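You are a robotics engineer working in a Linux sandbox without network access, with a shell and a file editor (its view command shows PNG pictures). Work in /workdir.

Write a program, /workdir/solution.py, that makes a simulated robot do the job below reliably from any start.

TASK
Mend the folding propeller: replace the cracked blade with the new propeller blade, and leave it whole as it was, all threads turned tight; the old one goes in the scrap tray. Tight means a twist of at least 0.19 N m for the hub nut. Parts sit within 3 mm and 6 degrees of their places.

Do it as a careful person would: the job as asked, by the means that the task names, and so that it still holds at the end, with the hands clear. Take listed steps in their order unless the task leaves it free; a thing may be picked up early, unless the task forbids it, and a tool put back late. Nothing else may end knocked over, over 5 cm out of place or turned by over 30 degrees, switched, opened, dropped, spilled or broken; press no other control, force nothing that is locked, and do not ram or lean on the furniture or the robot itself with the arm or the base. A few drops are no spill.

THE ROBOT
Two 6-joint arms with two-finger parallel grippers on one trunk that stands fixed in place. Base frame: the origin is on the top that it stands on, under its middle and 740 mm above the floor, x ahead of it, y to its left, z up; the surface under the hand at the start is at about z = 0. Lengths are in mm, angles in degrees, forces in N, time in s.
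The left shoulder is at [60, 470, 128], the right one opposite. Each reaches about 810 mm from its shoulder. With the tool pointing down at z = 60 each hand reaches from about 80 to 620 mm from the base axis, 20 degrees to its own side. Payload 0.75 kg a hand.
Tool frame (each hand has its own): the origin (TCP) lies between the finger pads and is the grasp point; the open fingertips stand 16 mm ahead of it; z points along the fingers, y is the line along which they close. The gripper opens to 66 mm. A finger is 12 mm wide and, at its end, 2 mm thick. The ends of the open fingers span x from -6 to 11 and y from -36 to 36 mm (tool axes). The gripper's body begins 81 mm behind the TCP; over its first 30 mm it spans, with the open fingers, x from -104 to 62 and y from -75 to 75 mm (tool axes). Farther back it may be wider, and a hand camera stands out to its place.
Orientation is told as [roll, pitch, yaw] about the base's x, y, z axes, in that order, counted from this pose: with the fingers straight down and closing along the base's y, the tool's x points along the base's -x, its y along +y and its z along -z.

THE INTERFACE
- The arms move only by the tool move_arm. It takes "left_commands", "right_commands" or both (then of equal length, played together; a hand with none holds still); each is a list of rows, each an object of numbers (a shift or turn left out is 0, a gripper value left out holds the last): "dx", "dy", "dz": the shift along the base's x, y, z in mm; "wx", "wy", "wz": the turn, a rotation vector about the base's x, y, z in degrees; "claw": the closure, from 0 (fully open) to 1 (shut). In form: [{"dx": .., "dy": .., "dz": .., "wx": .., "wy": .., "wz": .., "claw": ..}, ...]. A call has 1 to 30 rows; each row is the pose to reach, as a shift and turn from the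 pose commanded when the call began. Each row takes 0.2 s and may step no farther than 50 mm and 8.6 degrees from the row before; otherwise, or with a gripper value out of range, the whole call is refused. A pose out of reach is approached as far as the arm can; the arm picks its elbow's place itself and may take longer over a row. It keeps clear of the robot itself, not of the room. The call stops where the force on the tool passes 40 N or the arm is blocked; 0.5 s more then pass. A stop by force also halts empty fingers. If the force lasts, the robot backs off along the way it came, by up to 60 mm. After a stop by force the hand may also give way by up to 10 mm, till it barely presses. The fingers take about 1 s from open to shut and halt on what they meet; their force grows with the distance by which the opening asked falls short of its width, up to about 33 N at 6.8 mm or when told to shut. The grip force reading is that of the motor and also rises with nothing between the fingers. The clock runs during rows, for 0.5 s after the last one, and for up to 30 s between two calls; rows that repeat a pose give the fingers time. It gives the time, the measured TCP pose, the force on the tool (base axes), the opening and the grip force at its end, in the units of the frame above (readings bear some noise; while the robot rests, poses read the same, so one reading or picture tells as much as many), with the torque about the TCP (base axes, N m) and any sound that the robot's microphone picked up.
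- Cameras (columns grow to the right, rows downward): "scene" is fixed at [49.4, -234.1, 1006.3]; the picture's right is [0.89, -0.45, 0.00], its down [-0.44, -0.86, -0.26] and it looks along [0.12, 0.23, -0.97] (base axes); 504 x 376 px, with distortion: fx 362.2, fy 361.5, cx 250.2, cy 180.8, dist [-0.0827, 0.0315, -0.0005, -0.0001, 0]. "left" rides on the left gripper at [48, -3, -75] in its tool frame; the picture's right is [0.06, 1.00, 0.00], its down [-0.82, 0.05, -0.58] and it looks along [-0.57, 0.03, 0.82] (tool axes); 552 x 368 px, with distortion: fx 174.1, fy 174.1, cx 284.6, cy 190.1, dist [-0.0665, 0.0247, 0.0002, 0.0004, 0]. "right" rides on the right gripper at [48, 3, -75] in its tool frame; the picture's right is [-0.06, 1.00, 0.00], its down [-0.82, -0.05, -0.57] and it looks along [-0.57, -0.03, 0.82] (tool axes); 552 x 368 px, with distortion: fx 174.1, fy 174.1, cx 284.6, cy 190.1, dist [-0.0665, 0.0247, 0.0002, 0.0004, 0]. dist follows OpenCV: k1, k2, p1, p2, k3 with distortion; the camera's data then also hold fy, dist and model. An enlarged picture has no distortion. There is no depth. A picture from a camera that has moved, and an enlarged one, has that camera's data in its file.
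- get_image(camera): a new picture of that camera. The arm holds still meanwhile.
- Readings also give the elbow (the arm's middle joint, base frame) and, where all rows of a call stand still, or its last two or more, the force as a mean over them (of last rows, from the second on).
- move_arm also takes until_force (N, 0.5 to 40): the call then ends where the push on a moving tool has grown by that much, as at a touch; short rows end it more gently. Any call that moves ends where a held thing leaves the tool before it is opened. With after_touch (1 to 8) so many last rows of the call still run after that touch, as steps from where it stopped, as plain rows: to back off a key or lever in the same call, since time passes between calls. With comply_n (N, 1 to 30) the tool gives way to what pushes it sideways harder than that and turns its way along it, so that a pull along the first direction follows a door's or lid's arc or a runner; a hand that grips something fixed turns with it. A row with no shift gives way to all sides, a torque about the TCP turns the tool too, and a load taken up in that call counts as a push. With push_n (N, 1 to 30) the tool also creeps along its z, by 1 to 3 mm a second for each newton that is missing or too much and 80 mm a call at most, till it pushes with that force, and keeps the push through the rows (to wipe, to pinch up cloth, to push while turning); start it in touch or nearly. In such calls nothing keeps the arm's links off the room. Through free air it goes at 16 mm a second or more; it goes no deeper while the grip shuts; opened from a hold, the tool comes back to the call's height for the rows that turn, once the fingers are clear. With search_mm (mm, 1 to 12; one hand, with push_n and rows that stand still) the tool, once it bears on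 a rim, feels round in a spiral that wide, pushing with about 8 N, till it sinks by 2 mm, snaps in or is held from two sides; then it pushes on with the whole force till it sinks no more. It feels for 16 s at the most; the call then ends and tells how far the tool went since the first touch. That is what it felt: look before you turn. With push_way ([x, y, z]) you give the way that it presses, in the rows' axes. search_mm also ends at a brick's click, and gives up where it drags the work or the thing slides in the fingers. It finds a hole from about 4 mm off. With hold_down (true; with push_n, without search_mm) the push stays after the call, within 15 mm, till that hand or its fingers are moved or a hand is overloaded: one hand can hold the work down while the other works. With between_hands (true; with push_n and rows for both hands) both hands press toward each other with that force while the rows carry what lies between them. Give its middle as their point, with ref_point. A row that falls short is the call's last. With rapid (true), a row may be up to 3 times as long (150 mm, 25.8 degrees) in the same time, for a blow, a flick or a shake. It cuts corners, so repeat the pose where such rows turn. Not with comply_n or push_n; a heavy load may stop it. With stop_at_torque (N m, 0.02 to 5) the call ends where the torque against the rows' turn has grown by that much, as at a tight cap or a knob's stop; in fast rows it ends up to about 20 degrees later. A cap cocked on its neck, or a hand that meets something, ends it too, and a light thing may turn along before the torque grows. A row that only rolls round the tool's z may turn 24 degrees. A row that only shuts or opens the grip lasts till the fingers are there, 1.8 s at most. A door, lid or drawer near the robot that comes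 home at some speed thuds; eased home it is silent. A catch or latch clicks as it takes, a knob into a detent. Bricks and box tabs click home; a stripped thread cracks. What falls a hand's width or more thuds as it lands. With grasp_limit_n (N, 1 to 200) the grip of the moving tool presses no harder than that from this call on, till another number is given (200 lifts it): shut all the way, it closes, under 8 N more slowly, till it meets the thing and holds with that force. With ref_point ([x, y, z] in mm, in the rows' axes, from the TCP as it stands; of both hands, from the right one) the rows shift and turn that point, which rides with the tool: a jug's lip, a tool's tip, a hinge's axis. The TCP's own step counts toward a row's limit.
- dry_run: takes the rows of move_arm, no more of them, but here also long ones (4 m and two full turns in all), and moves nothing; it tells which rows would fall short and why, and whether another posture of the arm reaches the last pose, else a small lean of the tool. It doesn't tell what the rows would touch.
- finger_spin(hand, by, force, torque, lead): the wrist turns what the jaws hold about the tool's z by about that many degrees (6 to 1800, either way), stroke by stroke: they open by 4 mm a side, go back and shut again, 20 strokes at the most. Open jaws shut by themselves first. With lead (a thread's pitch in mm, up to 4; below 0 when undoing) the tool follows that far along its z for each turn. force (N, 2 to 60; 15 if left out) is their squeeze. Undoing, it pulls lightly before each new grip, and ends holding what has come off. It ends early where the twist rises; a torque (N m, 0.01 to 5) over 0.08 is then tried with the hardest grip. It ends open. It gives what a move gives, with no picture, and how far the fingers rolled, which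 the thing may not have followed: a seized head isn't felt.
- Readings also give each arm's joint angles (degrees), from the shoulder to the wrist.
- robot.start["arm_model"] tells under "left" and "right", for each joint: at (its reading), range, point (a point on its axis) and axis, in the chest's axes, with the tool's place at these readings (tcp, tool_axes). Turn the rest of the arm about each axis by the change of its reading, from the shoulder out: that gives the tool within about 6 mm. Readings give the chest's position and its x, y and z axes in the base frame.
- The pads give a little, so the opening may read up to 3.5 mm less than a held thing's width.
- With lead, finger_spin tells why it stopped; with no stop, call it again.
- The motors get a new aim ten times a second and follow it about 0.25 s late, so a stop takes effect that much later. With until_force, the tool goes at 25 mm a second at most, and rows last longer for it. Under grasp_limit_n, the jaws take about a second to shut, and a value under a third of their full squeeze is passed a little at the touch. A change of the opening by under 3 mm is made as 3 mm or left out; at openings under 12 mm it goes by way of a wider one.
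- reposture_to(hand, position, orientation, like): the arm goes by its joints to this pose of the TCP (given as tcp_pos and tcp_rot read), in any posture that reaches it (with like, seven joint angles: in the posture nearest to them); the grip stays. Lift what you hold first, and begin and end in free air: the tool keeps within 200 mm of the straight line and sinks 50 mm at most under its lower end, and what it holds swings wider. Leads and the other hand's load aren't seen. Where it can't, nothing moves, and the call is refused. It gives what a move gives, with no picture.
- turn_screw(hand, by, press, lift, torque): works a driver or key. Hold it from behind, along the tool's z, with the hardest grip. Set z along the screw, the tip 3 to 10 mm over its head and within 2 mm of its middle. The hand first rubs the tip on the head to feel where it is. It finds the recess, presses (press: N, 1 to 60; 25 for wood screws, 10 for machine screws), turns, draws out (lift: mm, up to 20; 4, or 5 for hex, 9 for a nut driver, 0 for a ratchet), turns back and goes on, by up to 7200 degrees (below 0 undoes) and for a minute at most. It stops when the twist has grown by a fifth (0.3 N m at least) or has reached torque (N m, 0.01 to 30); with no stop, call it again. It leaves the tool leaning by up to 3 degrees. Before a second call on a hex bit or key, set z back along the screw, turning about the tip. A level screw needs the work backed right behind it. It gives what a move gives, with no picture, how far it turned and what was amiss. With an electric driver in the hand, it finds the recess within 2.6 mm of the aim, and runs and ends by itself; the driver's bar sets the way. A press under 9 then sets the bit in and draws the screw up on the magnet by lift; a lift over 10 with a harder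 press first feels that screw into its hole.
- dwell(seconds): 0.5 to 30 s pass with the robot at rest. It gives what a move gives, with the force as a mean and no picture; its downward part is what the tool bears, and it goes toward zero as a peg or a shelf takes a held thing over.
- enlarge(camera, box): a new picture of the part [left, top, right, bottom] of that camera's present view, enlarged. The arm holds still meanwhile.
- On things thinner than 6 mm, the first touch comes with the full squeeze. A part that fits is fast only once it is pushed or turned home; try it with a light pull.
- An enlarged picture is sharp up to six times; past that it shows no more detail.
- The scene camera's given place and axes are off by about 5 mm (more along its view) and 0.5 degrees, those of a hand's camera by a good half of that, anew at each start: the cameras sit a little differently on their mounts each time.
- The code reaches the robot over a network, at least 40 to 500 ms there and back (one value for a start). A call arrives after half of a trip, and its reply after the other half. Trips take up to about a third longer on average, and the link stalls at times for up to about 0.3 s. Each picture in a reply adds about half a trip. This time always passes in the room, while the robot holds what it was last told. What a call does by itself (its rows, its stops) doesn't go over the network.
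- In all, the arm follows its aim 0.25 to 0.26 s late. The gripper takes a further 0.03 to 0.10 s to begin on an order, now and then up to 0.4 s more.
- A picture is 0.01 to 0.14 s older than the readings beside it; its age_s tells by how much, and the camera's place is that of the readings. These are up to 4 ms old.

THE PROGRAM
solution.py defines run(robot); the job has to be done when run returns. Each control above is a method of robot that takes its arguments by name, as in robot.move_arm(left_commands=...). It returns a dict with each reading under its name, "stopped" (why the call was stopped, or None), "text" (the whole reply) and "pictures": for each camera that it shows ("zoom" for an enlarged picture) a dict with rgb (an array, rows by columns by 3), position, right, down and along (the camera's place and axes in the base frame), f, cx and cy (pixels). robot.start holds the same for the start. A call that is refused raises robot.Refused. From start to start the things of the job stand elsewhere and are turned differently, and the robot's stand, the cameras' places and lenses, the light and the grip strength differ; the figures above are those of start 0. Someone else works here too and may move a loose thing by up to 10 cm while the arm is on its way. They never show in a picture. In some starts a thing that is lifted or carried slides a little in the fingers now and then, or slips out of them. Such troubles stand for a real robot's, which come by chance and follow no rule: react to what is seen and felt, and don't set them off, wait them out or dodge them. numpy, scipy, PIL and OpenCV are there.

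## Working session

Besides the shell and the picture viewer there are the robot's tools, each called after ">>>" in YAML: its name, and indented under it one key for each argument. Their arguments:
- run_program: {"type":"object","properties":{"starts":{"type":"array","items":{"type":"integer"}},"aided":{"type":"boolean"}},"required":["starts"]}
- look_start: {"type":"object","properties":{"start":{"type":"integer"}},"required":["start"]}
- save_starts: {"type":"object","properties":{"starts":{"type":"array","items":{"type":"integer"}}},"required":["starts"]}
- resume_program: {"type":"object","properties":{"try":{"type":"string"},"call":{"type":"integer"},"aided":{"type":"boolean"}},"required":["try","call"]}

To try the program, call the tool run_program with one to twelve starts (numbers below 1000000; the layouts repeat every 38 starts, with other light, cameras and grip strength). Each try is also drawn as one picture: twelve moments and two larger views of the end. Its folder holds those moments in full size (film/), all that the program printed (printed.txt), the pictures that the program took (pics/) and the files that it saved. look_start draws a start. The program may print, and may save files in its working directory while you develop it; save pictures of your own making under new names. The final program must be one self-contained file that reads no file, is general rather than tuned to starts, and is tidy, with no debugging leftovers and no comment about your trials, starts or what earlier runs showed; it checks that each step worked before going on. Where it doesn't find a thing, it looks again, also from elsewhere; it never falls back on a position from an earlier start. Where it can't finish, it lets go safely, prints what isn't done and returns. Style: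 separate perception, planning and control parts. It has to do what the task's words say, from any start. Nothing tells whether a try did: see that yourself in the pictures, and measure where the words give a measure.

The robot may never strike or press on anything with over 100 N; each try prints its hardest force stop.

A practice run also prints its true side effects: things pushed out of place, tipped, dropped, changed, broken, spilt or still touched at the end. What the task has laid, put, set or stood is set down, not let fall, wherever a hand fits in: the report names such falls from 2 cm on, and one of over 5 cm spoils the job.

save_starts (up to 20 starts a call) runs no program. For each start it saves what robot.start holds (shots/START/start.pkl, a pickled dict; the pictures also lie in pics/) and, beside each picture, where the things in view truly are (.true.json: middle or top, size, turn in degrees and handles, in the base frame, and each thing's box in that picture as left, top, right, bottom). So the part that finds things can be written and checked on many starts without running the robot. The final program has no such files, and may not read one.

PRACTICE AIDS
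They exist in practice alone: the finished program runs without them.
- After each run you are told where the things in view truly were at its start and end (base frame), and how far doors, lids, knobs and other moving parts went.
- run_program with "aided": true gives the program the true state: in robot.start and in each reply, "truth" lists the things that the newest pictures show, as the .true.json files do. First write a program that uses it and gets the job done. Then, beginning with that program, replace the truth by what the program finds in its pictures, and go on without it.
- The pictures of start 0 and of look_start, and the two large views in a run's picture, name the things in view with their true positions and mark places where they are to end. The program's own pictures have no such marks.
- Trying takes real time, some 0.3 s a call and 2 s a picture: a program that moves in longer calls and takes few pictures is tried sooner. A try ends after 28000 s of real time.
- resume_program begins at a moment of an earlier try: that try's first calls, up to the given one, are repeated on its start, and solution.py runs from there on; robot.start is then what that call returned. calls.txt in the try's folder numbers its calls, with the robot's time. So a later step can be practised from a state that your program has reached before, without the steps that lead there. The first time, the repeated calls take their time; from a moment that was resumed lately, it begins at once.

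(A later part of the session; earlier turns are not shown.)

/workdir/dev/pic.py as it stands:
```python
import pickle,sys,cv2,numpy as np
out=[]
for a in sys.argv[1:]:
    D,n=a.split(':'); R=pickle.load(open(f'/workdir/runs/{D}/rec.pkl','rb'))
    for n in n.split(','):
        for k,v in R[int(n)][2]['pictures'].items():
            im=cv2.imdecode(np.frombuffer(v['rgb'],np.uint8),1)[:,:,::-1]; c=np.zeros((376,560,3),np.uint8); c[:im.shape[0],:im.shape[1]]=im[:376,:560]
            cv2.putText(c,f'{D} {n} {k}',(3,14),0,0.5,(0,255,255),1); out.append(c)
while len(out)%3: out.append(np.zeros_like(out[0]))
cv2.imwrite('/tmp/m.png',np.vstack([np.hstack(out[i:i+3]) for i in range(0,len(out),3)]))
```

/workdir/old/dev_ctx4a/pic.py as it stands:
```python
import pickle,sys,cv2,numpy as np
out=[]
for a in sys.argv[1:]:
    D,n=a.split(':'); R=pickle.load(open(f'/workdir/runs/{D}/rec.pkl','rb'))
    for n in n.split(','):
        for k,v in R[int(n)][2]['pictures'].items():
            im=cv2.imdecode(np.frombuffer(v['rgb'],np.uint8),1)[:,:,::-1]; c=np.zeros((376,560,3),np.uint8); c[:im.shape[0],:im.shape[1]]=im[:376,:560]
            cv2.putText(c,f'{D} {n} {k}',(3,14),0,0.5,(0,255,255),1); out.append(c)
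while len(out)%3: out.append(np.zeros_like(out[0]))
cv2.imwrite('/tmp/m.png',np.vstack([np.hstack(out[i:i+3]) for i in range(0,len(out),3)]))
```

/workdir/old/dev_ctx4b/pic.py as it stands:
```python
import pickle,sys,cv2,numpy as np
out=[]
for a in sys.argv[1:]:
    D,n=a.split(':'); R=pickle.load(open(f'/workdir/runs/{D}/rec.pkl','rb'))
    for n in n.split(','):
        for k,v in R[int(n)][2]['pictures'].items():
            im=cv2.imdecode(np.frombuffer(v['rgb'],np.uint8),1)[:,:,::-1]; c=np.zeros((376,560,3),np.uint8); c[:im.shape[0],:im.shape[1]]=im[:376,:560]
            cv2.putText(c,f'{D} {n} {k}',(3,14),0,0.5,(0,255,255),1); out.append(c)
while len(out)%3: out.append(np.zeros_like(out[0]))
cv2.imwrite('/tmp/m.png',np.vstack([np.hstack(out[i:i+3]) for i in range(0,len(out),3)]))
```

>>> run_program:
  starts: [18,51,65,76,58,63,41,83,75,87,67,43]
  aided: true

```text
start 18: the program ran to its end; ended at 592 s after 464 calls; force stops 0; side effects: none; picture: runs/026_start18/film.png
truly, at the start (base frame, mm): propeller blade middle [308.0, 436.0, 28.0], turned 13.0 degrees; propeller blade middle [215.0, 203.0, 49.0], turned 90.0 degrees; clamp bar middle [215.0, 100.0, 57.0], turned -90.0 degrees; spinner middle [215.0, 100.0, 85.0], turned -90.0 degrees; cracked blade middle [215.0, -3.0, 49.0], turned -90.0 degrees; scrap tray top [213.0, -131.0, 4.0], turned -114.0 degrees; field case middle [570.0, -330.0, 38.0], turned -90.0 degrees; blade rest middle [306.0, 435.0, 12.0], turned -77.0 degrees; leaflet middle [476.0, 96.0, 133.0], turned -83.0 degrees; scrap tray middle [213.0, -131.0, 14.0], turned -114.0 degrees; parts bin middle [550.0, 440.0, 30.0], turned -90.0 degrees
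truly, at the end (base frame, mm): propeller blade middle [215.0, -3.0, 49.0], turned -90.0 degrees; propeller blade middle [215.0, 203.0, 49.0], turned 90.0 degrees; clamp bar middle [215.0, 100.0, 57.0], turned -90.0 degrees; spinner middle [215.0, 100.0, 85.0], turned -90.0 degrees; cracked blade middle [213.0, -129.0, 8.0], turned -24.0 degrees; scrap tray top [213.0, -131.0, 4.0], turned -114.0 degrees; blade rest middle [306.0, 435.0, 12.0], turned -77.0 degrees; parts bin middle [550.0, 440.0, 30.0], turned -90.0 degrees; field case middle [570.0, -330.0, 38.0], turned -90.0 degrees; parts bin middle [550.0, 610.0, 30.0], turned -90.0 degrees; scrap tray middle [213.0, -131.0, 14.0], turned -114.0 degrees; leaflet middle [476.0, 96.0, 133.0], turned -83.0 degrees
The propeller is mended.

start 51: the program ran to its end; ended at 552 s after 412 calls; force stops 0; side effects: none; picture: runs/026_start51/film.png
truly, at the start (base frame, mm): propeller blade middle [254.0, 292.0, 28.0], turned -9.0 degrees; propeller blade middle [165.0, 103.0, 49.0], turned 90.0 degrees; clamp bar middle [165.0, 0.0, 57.0], turned -90.0 degrees; spinner middle [165.0, 0.0, 85.0], turned -90.0 degrees; cracked blade middle [165.0, -103.0, 49.0], turned -90.0 degrees; scrap tray top [174.0, -297.0, 4.0], turned -128.0 degrees; leaflet middle [521.0, 35.0, 133.0], turned -92.0 degrees; blade rest middle [252.0, 293.0, 12.0], turned -99.0 degrees; scrap tray middle [174.0, -297.0, 14.0], turned -128.0 degrees; parts bin middle [500.0, 340.0, 30.0], turned -90.0 degrees; field case middle [520.0, -430.0, 38.0], turned -90.0 degrees
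truly, at the end (base frame, mm): propeller blade middle [165.0, -103.0, 49.0], turned -90.0 degrees; propeller blade middle [165.0, 103.0, 49.0], turned 90.0 degrees; clamp bar middle [165.0, 0.0, 57.0], turned -90.0 degrees; spinner middle [165.0, 0.0, 85.0], turned -90.0 degrees; cracked blade middle [175.0, -297.0, 8.0], turned -37.0 degrees; scrap tray top [174.0, -297.0, 4.0], turned -128.0 degrees; field case middle [520.0, -430.0, 38.0], turned -90.0 degrees; blade rest middle [252.0, 293.0, 12.0], turned -99.0 degrees; parts bin middle [500.0, 340.0, 30.0], turned -90.0 degrees; scrap tray middle [174.0, -297.0, 14.0], turned -128.0 degrees
The propeller is mended.

start 65: the program ran to its end; ended at 541 s after 424 calls; force stops 0; side effects: none; picture: runs/026_start65/film.png
truly, at the start (base frame, mm): propeller blade middle [277.0, 382.0, 28.0], turned 5.0 degrees; propeller blade middle [215.0, 153.0, 49.0], turned 90.0 degrees; clamp bar middle [215.0, 50.0, 57.0], turned -90.0 degrees; spinner middle [215.0, 50.0, 85.0], turned -90.0 degrees; cracked blade middle [215.0, -53.0, 49.0], turned -90.0 degrees; scrap tray top [305.0, -270.0, 4.0], turned -82.0 degrees; leaflet middle [431.0, 50.0, 133.0], turned -102.0 degrees; blade rest middle [275.0, 382.0, 12.0], turned -85.0 degrees; scrap tray middle [305.0, -270.0, 14.0], turned -82.0 degrees; parts bin middle [550.0, 390.0, 30.0], turned -90.0 degrees; parts bin middle [550.0, 560.0, 30.0], turned -90.0 degrees
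truly, at the end (base frame, mm): propeller blade middle [215.0, -53.0, 49.0], turned -90.0 degrees; propeller blade middle [215.0, 153.0, 49.0], turned 90.0 degrees; clamp bar middle [215.0, 49.0, 57.0], turned -90.0 degrees; spinner middle [215.0, 50.0, 85.0], turned -90.0 degrees; cracked blade middle [303.0, -270.0, 8.0], turned 8.0 degrees; scrap tray top [305.0, -270.0, 4.0], turned -82.0 degrees; blade rest middle [275.0, 382.0, 12.0], turned -85.0 degrees; scrap tray middle [305.0, -270.0, 14.0], turned -82.0 degrees; parts bin middle [550.0, 390.0, 30.0], turned -90.0 degrees; parts bin middle [550.0, 560.0, 30.0], turned -90.0 degrees; field case middle [570.0, -380.0, 38.0], turned -90.0 degrees
The propeller is mended.

start 76: the program ran to its end; ended at 94 s after 72 calls; force stops 0; side effects: none; picture: runs/026_start76/film.png
truly, at the start (base frame, mm): propeller blade middle [175.0, 293.0, 28.0], turned 37.0 degrees; propeller blade middle [215.0, 53.0, 49.0], turned 90.0 degrees; clamp bar middle [215.0, -50.0, 57.0], turned -90.0 degrees; spinner middle [215.0, -50.0, 85.0], turned -90.0 degrees; cracked blade middle [215.0, -153.0, 49.0], turned -90.0 degrees; scrap tray top [170.0, -275.0, 4.0], turned -95.0 degrees; leaflet middle [545.0, -91.0, 133.0], turned -92.0 degrees; scrap tray middle [170.0, -275.0, 14.0], turned -95.0 degrees; blade rest middle [173.0, 292.0, 12.0], turned -53.0 degrees; parts bin middle [550.0, 290.0, 30.0], turned -90.0 degrees; copper link middle [-20.0, -250.0, 8.0], turned -90.0 degrees; field case middle [570.0, -480.0, 38.0], turned -90.0 degrees
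truly, at the end (base frame, mm): propeller blade middle [175.0, 293.0, 28.0], turned 37.0 degrees; propeller blade middle [215.0, 53.0, 49.0], turned 90.0 degrees; clamp bar middle [215.0, -50.0, 57.0], turned -90.0 degrees; spinner middle [215.0, -50.0, 85.0], turned -90.0 degrees; cracked blade middle [215.0, -153.0, 49.0], turned -90.0 degrees; scrap tray top [170.0, -275.0, 4.0], turned -95.0 degrees; parts bin middle [550.0, 460.0, 30.0], turned -90.0 degrees; field case middle [570.0, -480.0, 38.0], turned -90.0 degrees; blade rest middle [173.0, 292.0, 12.0], turned -53.0 degrees; scrap tray middle [170.0, -275.0, 14.0], turned -95.0 degrees; parts bin middle [550.0, 290.0, 30.0], turned -90.0 degrees
Could not look the propeller over: the right hand cannot reach [220. 130. 185.].
Could not look the propeller over: the right hand cannot reach [220. 130. 185.].
Could not look the propeller over: the right hand cannot reach [220. 130. 185.].
Could not look the propeller over: the right hand cannot reach [220. 128. 185.].
Could not look the propeller over: the right hand cannot reach [220. 130. 185.].
Not done: look the propeller over; take the spinner off; take the hub nut off; take the clamp bar off; put the cracked blade in the scrap tray; fit the new blade; fit the clamp bar; start the hub nut; turn the hub nut tight; press the spinner on.

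start 58: the program ran to its end; ended at 575 s after 453 calls; force stops 0; side effects: none; picture: runs/026_start58/film.png
truly, at the start (base frame, mm): propeller blade middle [187.0, 342.0, 28.0], turned 17.0 degrees; propeller blade middle [215.0, 153.0, 49.0], turned 90.0 degrees; clamp bar middle [215.0, 50.0, 57.0], turned -90.0 degrees; spinner middle [215.0, 50.0, 85.0], turned -90.0 degrees; cracked blade middle [215.0, -53.0, 49.0], turned -90.0 degrees; scrap tray top [219.0, -286.0, 4.0], turned -105.0 degrees; leaflet middle [468.0, 44.0, 133.0], turned -104.0 degrees; blade rest middle [185.0, 342.0, 12.0], turned -73.0 degrees; scrap tray middle [219.0, -286.0, 14.0], turned -105.0 degrees; copper link middle [-20.0, -150.0, 8.0], turned -90.0 degrees; parts bin middle [550.0, 390.0, 30.0], turned -90.0 degrees
truly, at the end (base frame, mm): propeller blade middle [215.0, -52.0, 49.0], turned -90.0 degrees; propeller blade middle [215.0, 153.0, 49.0], turned 90.0 degrees; clamp bar middle [215.0, 50.0, 57.0], turned -90.0 degrees; spinner middle [215.0, 50.0, 85.0], turned -90.0 degrees; cracked blade middle [219.0, -285.0, 8.0], turned -15.0 degrees; scrap tray top [219.0, -286.0, 4.0], turned -105.0 degrees; blade rest middle [185.0, 342.0, 12.0], turned -73.0 degrees; parts bin middle [550.0, 390.0, 30.0], turned -90.0 degrees; parts bin middle [550.0, 560.0, 30.0], turned -90.0 degrees; scrap tray middle [219.0, -286.0, 14.0], turned -105.0 degrees; field case middle [570.0, -380.0, 38.0], turned -90.0 degrees
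The propeller is mended.

start 63: the program ran to its end; ended at 781 s after 462 calls; force stops 0; side effects: none; picture: runs/026_start63/film.png
truly, at the start (base frame, mm): propeller blade middle [163.0, 308.0, 28.0], turned 24.0 degrees; propeller blade middle [215.0, 103.0, 49.0], turned 90.0 degrees; clamp bar middle [215.0, 0.0, 57.0], turned -90.0 degrees; spinner middle [215.0, 0.0, 85.0], turned -90.0 degrees; cracked blade middle [215.0, -103.0, 49.0], turned -90.0 degrees; scrap tray top [202.0, -215.0, 4.0], turned -97.0 degrees; scrap tray middle [202.0, -215.0, 14.0], turned -97.0 degrees; leaflet middle [558.0, 12.0, 133.0], turned -100.0 degrees; blade rest middle [161.0, 308.0, 12.0], turned -66.0 degrees; parts bin middle [550.0, 340.0, 30.0], turned -90.0 degrees; copper link middle [-20.0, -200.0, 8.0], turned -90.0 degrees
truly, at the end (base frame, mm): propeller blade middle [215.0, -103.0, 49.0], turned -90.0 degrees; propeller blade middle [215.0, 103.0, 49.0], turned 90.0 degrees; clamp bar middle [215.0, 0.0, 57.0], turned -90.0 degrees; spinner middle [215.0, 0.0, 85.0], turned -75.0 degrees; cracked blade middle [203.0, -211.0, 8.0], turned -7.0 degrees; scrap tray top [202.0, -215.0, 4.0], turned -97.0 degrees; field case middle [570.0, -430.0, 38.0], turned -90.0 degrees; parts bin middle [550.0, 510.0, 30.0], turned -90.0 degrees; blade rest middle [161.0, 308.0, 12.0], turned -66.0 degrees; parts bin middle [550.0, 340.0, 30.0], turned -90.0 degrees; scrap tray middle [202.0, -215.0, 14.0], turned -97.0 degrees
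The propeller is mended.

start 41: the program ran to its end; ended at 535 s after 437 calls; force stops 0; side effects: none; picture: runs/026_start41/film.png
truly, at the start (base frame, mm): propeller blade middle [269.0, 372.0, 28.0], turned -5.0 degrees; propeller blade middle [215.0, 153.0, 49.0], turned 90.0 degrees; clamp bar middle [215.0, 50.0, 57.0], turned -90.0 degrees; spinner middle [215.0, 50.0, 85.0], turned -90.0 degrees; cracked blade middle [215.0, -53.0, 49.0], turned -90.0 degrees; scrap tray top [247.0, -273.0, 4.0], turned -72.0 degrees; blade rest middle [267.0, 372.0, 12.0], turned -95.0 degrees; leaflet middle [549.0, 48.0, 133.0], turned -94.0 degrees; scrap tray middle [247.0, -273.0, 14.0], turned -72.0 degrees; parts bin middle [550.0, 390.0, 30.0], turned -90.0 degrees; copper link middle [-20.0, -150.0, 8.0], turned -90.0 degrees
truly, at the end (base frame, mm): propeller blade middle [215.0, -53.0, 49.0], turned -90.0 degrees; propeller blade middle [215.0, 153.0, 49.0], turned 90.0 degrees; clamp bar middle [216.0, 50.0, 57.0], turned -90.0 degrees; spinner middle [215.0, 50.0, 85.0], turned -89.0 degrees; cracked blade middle [247.0, -267.0, 8.0], turned -162.0 degrees; scrap tray top [247.0, -273.0, 4.0], turned -72.0 degrees; blade rest middle [267.0, 372.0, 12.0], turned -95.0 degrees; field case middle [570.0, -380.0, 38.0], turned -90.0 degrees; scrap tray middle [247.0, -273.0, 14.0], turned -72.0 degrees; parts bin middle [550.0, 560.0, 30.0], turned -90.0 degrees; parts bin middle [550.0, 390.0, 30.0], turned -90.0 degrees
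The propeller is mended.

start 83: the program ran to its end; ended at 615 s after 455 calls; force stops 0; side effects: none; picture: runs/026_start83/film.png
truly, at the start (base frame, mm): propeller blade middle [181.0, 297.0, 28.0], turned 26.0 degrees; propeller blade middle [215.0, 103.0, 49.0], turned 90.0 degrees; clamp bar middle [215.0, 0.0, 57.0], turned -90.0 degrees; spinner middle [215.0, 0.0, 85.0], turned -90.0 degrees; cracked blade middle [215.0, -103.0, 49.0], turned -90.0 degrees; scrap tray top [293.0, -344.0, 4.0], turned -75.0 degrees; leaflet middle [517.0, 2.0, 133.0], turned -98.0 degrees; blade rest middle [179.0, 297.0, 12.0], turned -64.0 degrees; scrap tray middle [293.0, -344.0, 14.0], turned -75.0 degrees; parts bin middle [550.0, 340.0, 30.0], turned -90.0 degrees
truly, at the end (base frame, mm): propeller blade middle [215.0, -103.0, 49.0], turned -90.0 degrees; propeller blade middle [215.0, 103.0, 49.0], turned 90.0 degrees; clamp bar middle [215.0, 0.0, 57.0], turned -90.0 degrees; spinner middle [215.0, 0.0, 85.0], turned -91.0 degrees; cracked blade middle [293.0, -342.0, 8.0], turned 15.0 degrees; scrap tray top [294.0, -344.0, 4.0], turned -75.0 degrees; scrap tray middle [294.0, -344.0, 14.0], turned -75.0 degrees; parts bin middle [550.0, 510.0, 30.0], turned -90.0 degrees; field case middle [570.0, -430.0, 38.0], turned -90.0 degrees; blade rest middle [179.0, 297.0, 12.0], turned -64.0 degrees; parts bin middle [550.0, 340.0, 30.0], turned -90.0 degrees
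The propeller is mended.

start 75: the program ran to its end; ended at 594 s after 445 calls; force stops 0; side effects: none; picture: runs/026_start75/film.png
truly, at the start (base frame, mm): propeller blade middle [250.0, 349.0, 28.0], turned 16.0 degrees; propeller blade middle [215.0, 153.0, 49.0], turned 90.0 degrees; clamp bar middle [215.0, 50.0, 57.0], turned -90.0 degrees; spinner middle [215.0, 50.0, 85.0], turned -90.0 degrees; cracked blade middle [215.0, -53.0, 49.0], turned -90.0 degrees; scrap tray top [308.0, -267.0, 4.0], turned -98.0 degrees; leaflet middle [508.0, 74.0, 133.0], turned -88.0 degrees; blade rest middle [248.0, 348.0, 12.0], turned -74.0 degrees; parts bin middle [550.0, 390.0, 30.0], turned -90.0 degrees; scrap tray middle [308.0, -267.0, 14.0], turned -98.0 degrees; parts bin middle [550.0, 560.0, 30.0], turned -90.0 degrees; copper link middle [-20.0, -150.0, 8.0], turned -90.0 degrees
truly, at the end (base frame, mm): propeller blade middle [215.0, -53.0, 49.0], turned -90.0 degrees; propeller blade middle [215.0, 153.0, 49.0], turned 90.0 degrees; clamp bar middle [216.0, 50.0, 57.0], turned -90.0 degrees; spinner middle [215.0, 50.0, 85.0], turned -90.0 degrees; cracked blade middle [314.0, -262.0, 8.0], turned -8.0 degrees; scrap tray top [308.0, -267.0, 4.0], turned -98.0 degrees; blade rest middle [248.0, 348.0, 12.0], turned -74.0 degrees; scrap tray middle [308.0, -267.0, 14.0], turned -98.0 degrees; field case middle [570.0, -380.0, 38.0], turned -90.0 degrees; parts bin middle [550.0, 390.0, 30.0], turned -90.0 degrees; parts bin middle [550.0, 560.0, 30.0], turned -90.0 degrees
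Could not fit the clamp bar: the clamp bar is not where it was.
The propeller is mended.

start 87: the program ran to its end; ended at 704 s after 439 calls; force stops 0; side effects: none; picture: runs/026_start87/film.png
truly, at the start (base frame, mm): propeller blade middle [132.0, 295.0, 28.0], turned -5.0 degrees; propeller blade middle [165.0, 103.0, 49.0], turned 90.0 degrees; clamp bar middle [165.0, 0.0, 57.0], turned -90.0 degrees; spinner middle [165.0, 0.0, 85.0], turned -90.0 degrees; cracked blade middle [165.0, -103.0, 49.0], turned -90.0 degrees; scrap tray top [189.0, -308.0, 4.0], turned -94.0 degrees; leaflet middle [438.0, -3.0, 133.0], turned -102.0 degrees; scrap tray middle [189.0, -308.0, 14.0], turned -94.0 degrees; blade rest middle [131.0, 295.0, 12.0], turned -95.0 degrees; parts bin middle [500.0, 340.0, 30.0], turned -90.0 degrees; field case middle [520.0, -430.0, 38.0], turned -90.0 degrees
truly, at the end (base frame, mm): propeller blade middle [165.0, -103.0, 49.0], turned -91.0 degrees; propeller blade middle [165.0, 103.0, 49.0], turned 90.0 degrees; clamp bar middle [165.0, -1.0, 57.0], turned -91.0 degrees; spinner middle [165.0, 0.0, 85.0], turned -103.0 degrees; cracked blade middle [189.0, -307.0, 8.0], turned -4.0 degrees; scrap tray top [189.0, -307.0, 4.0], turned -94.0 degrees; field case middle [520.0, -430.0, 38.0], turned -90.0 degrees; parts bin middle [500.0, 510.0, 30.0], turned -90.0 degrees; scrap tray middle [189.0, -307.0, 14.0], turned -94.0 degrees; parts bin middle [500.0, 340.0, 30.0], turned -90.0 degrees; blade rest middle [131.0, 295.0, 12.0], turned -95.0 degrees
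The propeller is mended.

start 67: the program ran to its end; ended at 607 s after 424 calls; force stops 0; side effects: none; picture: runs/026_start67/film.png
truly, at the start (base frame, mm): propeller blade middle [146.0, 313.0, 28.0], turned 16.0 degrees; propeller blade middle [165.0, 153.0, 49.0], turned 90.0 degrees; clamp bar middle [165.0, 50.0, 57.0], turned -90.0 degrees; spinner middle [165.0, 50.0, 85.0], turned -90.0 degrees; cracked blade middle [165.0, -53.0, 49.0], turned -90.0 degrees; scrap tray top [245.0, -279.0, 4.0], turned -115.0 degrees; leaflet middle [514.0, 61.0, 133.0], turned -79.0 degrees; parts bin middle [500.0, 390.0, 30.0], turned -90.0 degrees; scrap tray middle [245.0, -279.0, 14.0], turned -115.0 degrees; blade rest middle [145.0, 313.0, 12.0], turned -74.0 degrees; field case middle [520.0, -380.0, 38.0], turned -90.0 degrees; parts bin middle [500.0, 560.0, 30.0], turned -90.0 degrees
truly, at the end (base frame, mm): propeller blade middle [165.0, -53.0, 49.0], turned -90.0 degrees; propeller blade middle [165.0, 153.0, 49.0], turned 90.0 degrees; clamp bar middle [165.0, 50.0, 57.0], turned -90.0 degrees; spinner middle [165.0, 50.0, 85.0], turned -90.0 degrees; cracked blade middle [250.0, -276.0, 8.0], turned -25.0 degrees; scrap tray top [245.0, -279.0, 4.0], turned -115.0 degrees; field case middle [520.0, -380.0, 38.0], turned -90.0 degrees; parts bin middle [500.0, 390.0, 30.0], turned -90.0 degrees; parts bin middle [500.0, 560.0, 30.0], turned -90.0 degrees; scrap tray middle [245.0, -279.0, 14.0], turned -115.0 degrees; blade rest middle [145.0, 313.0, 12.0], turned -74.0 degrees
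The propeller is mended.

start 43: the program ran to its end; ended at 717 s after 470 calls; force stops 0; side effects: none; picture: runs/026_start43/film.png
truly, at the start (base frame, mm): propeller blade middle [123.0, 297.0, 28.0], turned 9.0 degrees; propeller blade middle [165.0, 103.0, 49.0], turned 90.0 degrees; clamp bar middle [165.0, 0.0, 57.0], turned -90.0 degrees; spinner middle [165.0, 0.0, 85.0], turned -90.0 degrees; cracked blade middle [165.0, -103.0, 49.0], turned -90.0 degrees; scrap tray top [144.0, -268.0, 4.0], turned -120.0 degrees; leaflet middle [446.0, -10.0, 133.0], turned -88.0 degrees; scrap tray middle [144.0, -268.0, 14.0], turned -120.0 degrees; parts bin middle [500.0, 340.0, 30.0], turned -90.0 degrees; blade rest middle [121.0, 297.0, 12.0], turned -81.0 degrees
truly, at the end (base frame, mm): propeller blade middle [165.0, -103.0, 49.0], turned -90.0 degrees; propeller blade middle [165.0, 103.0, 49.0], turned 90.0 degrees; clamp bar middle [165.0, 0.0, 57.0], turned -90.0 degrees; spinner middle [165.0, 0.0, 85.0], turned -90.0 degrees; cracked blade middle [142.0, -266.0, 8.0], turned -30.0 degrees; scrap tray top [144.0, -268.0, 4.0], turned -120.0 degrees; field case middle [520.0, -430.0, 38.0], turned -90.0 degrees; parts bin middle [500.0, 510.0, 30.0], turned -90.0 degrees; parts bin middle [500.0, 340.0, 30.0], turned -90.0 degrees; blade rest middle [121.0, 297.0, 12.0], turned -81.0 degrees; scrap tray middle [144.0, -268.0, 14.0], turned -120.0 degrees
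The propeller is mended.
```

```bash
cd /workdir; head -20 runs/026_start76/log.txt | cut -c1-200; echo; grep -B12 -A25 "TROUBLE" runs/026_start75/log.txt | grep -v "truth" | cut -c1-200 | head -60; for f in runs/026*/log.txt; do echo $f $(grep -c " grip " $f) $(grep "find stand" $f | awk '{print $4}') $(grep blemish $f | awk '{print $4}'); done; cd dev; python3 pic.py 026_start76:9,10,11 ; grep -n get_image ../runs/026_start76/calls.txt | head
```

```text
#0 ===== look the propeller over 0.00
#11 find stand 0.41 [220. -50.  45.   0.   0.   0.]
#13 find stand 0.45 [225. 200.  45.   0.   0.  -4.]
#13 scene fit [220.06 168.59   2.61  -0.14  -0.15  -0.16] 0.24
#14 TROUBLE the right hand cannot reach [220. 130. 185.] 23.60
#14    truth propeller blade [175.0, 293.0, 28.0] 37.00 0
#14    truth propeller blade [215.0, 53.0, 49.0] 90.00 0
#14    truth clamp bar [215.0, -50.0, 57.0] -90.00 0
#14    truth spinner [215.0, -50.0, 85.0] -90.00 0
#14    truth cracked blade [215.0, -153.0, 49.0] -90.00 0
#14    truth field case [570.0, -480.0, 38.0] -90.00 0
#14    truth parts bin [550.0, 460.0, 30.0] -90.00 0
#14    truth blade rest [173.0, 292.0, 12.0] -53.00 0
#14    truth scrap tray [170.0, -275.0, 14.0] -95.00 0
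#14    truth parts bin [550.0, 290.0, 30.0] -90.00 0
#25 find stand 0.41 [220.  -47.5  45.    0.    0.    0. ]
#27 find stand 0.45 [225. 200.  45.   0.   0.  -4.]
#27 scene fit [220.05 168.64   2.61  -0.14  -0.15  -0.16] 0.19
#28 TROUBLE the right hand cannot reach [220. 130. 185.] 40.60
#28    truth propeller blade [175.0, 293.0, 28.0] 37.00 0

#203 slid left [219.93   0.06  67.95  -0.12   0.78 -89.02] F [1.2, -4.3, 5.1] T [0.27, 0.05, 0.05] w 16.50 g 32.50 t 304.90
#203    miss [ 0.   -0.6   9.53 -0.19 -0.14 -0.03]
#204 pressed left [220.03  -0.34  62.75   0.08   0.68 -89.1 ] F [2.5, -7.4, 18.0] T [0.34, 0.4, 0.01] w 16.80 g 33.10 t 307.20
#204    miss [-0.2  -0.17 -0.23 -0.09  0.07  0.06]
#209 bearing [ 0.34  0.01  0.06  0.02 -0.16  0.06] 0.93 550 [0.03 0.09 0.08 0.14 0.07 0.04]
#209 seat new blade (45.0,) [ 0.08 -0.71 47.24  0.72 -0.67 -0.04] 0.69 238
#209 ===== fit the clamp bar 311.40
#209 grip clamp bar left [ 3.  0. 18.  0.  0.  0.] [127.44 144.61   0.02   0.04  -0.02 -89.13] 0.00
#212 find clamp bar [0.92, 0.62, 0.62]
#212    fit [128.22 144.33   0.6   -0.45  -0.12  90.68] 0.98 198
#216 close clamp bar [128.22 144.33   0.6    0.45   0.12 -89.32] [0. 0. 0. 0. 0. 0.] 0.00 0 [4.  4.  3.  1.5 1.5 3. ]
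#216 TROUBLE the clamp bar is not where it was 320.80
#223 find clamp bar [0.92, 0.64, 0.63]
#223    fit [ 33.91 137.97  -2.03  -0.08  -0.09  90.7 ] 0.93 188
#223 grip clamp bar left [ 3.  0. 18.  0.  0.  0.] [ 33.91 137.97  -2.03   0.08   0.09 -89.3 ] 4.30
#226 find clamp bar [0.92, 0.62, 0.6]
#226    fit [ 34.32 140.33   0.72  -0.01  -0.06  91.08] 1.00 203
#230 close clamp bar [ 34.39 140.19   0.62  -0.32   0.26 -88.87] [ 0.07 -0.14 -0.09  0.19  0.33  0.05] 0.91 369 [0.09 0.06 0.18 0.38 0.7  0.07]
#234 shut on clamp bar left [ 34.   136.95  17.69  -0.71   0.14 -88.67] F [-0.2, -1.3, 0.1] T [0.31, -0.1, -0.03] w 23.20 g 33.10 t 344.60
#237 load clamp bar [ 3.17 -0.01 17.46 -0.03  0.05 -0.03] [-0.02 -0.01  0.39  0.37 -0.08 -0.23] 0.78 247 [0.04 0.07 0.1  0.54 0.2  0.05]
#240 load clamp bar [ 3.24  0.02 17.45 -0.22  0.29 -0.02] [ 0.07  0.03 -0.01 -0.19  0.24  0.01] 0.74 237 [0.04 0.07 0.11 0.53 0.24 0.05]
#240 bearing [-1.13 -0.05 -0.94  0.07  0.01 -0.09] 0.79 331 [0.05 0.15 0.16 0.17 0.11 0.06]
runs/026_start18/log.txt 8 0.77 0.70 0.53 0.00 0.12 0.00 0.34
runs/026_start41/log.txt 9 0.75 0.69 0.49 0.00 0.12 0.00 0.21
runs/026_start43/log.txt 8 0.71 0.72 0.53 0.00 0.12 0.00 0.18
runs/026_start51/log.txt 8 0.36 0.52 0.67 0.56 0.00 0.10 0.00 0.21
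runs/026_start58/log.txt 8 0.67 0.72 0.50 0.00 0.12 0.00 0.16
runs/026_start63/log.txt 8 0.75 0.68 0.51 0.00 0.11 0.00 0.34
runs/026_start65/log.txt 8 0.64 0.70 0.56 0.00 0.11 0.00 0.15
runs/026_start67/log.txt 8 0.76 0.69 0.59 0.00 0.12 0.00 0.35
runs/026_start75/log.txt 9 0.72 0.70 0.52 0.00 0.12 0.00 0.23
runs/026_start76/log.txt 0 0.41 0.45 0.41 0.45 0.41 0.45 0.41 0.45 0.40 0.45
runs/026_start83/log.txt 8 0.66 0.73 0.52 0.00 0.13 0.00 0.24
runs/026_start87/log.txt 8 0.78 0.69 0.62 0.00 0.12 0.00 0.09
8:8 12.6 s get_image
9:9 12.8 s get_image
10:10 12.9 s get_image
11:11 13.1 s get_image
13:13 18.3 s get_image
22:22 29.7 s get_image
23:23 29.8 s get_image
24:24 30.0 s get_image
25:25 30.1 s get_image
27:27 35.3 s get_image
```

```bash
cd /workdir/dev; python3 pic.py 026_start76:11,13 026_start51:11,13,15,16
```

```text
(no output)
```

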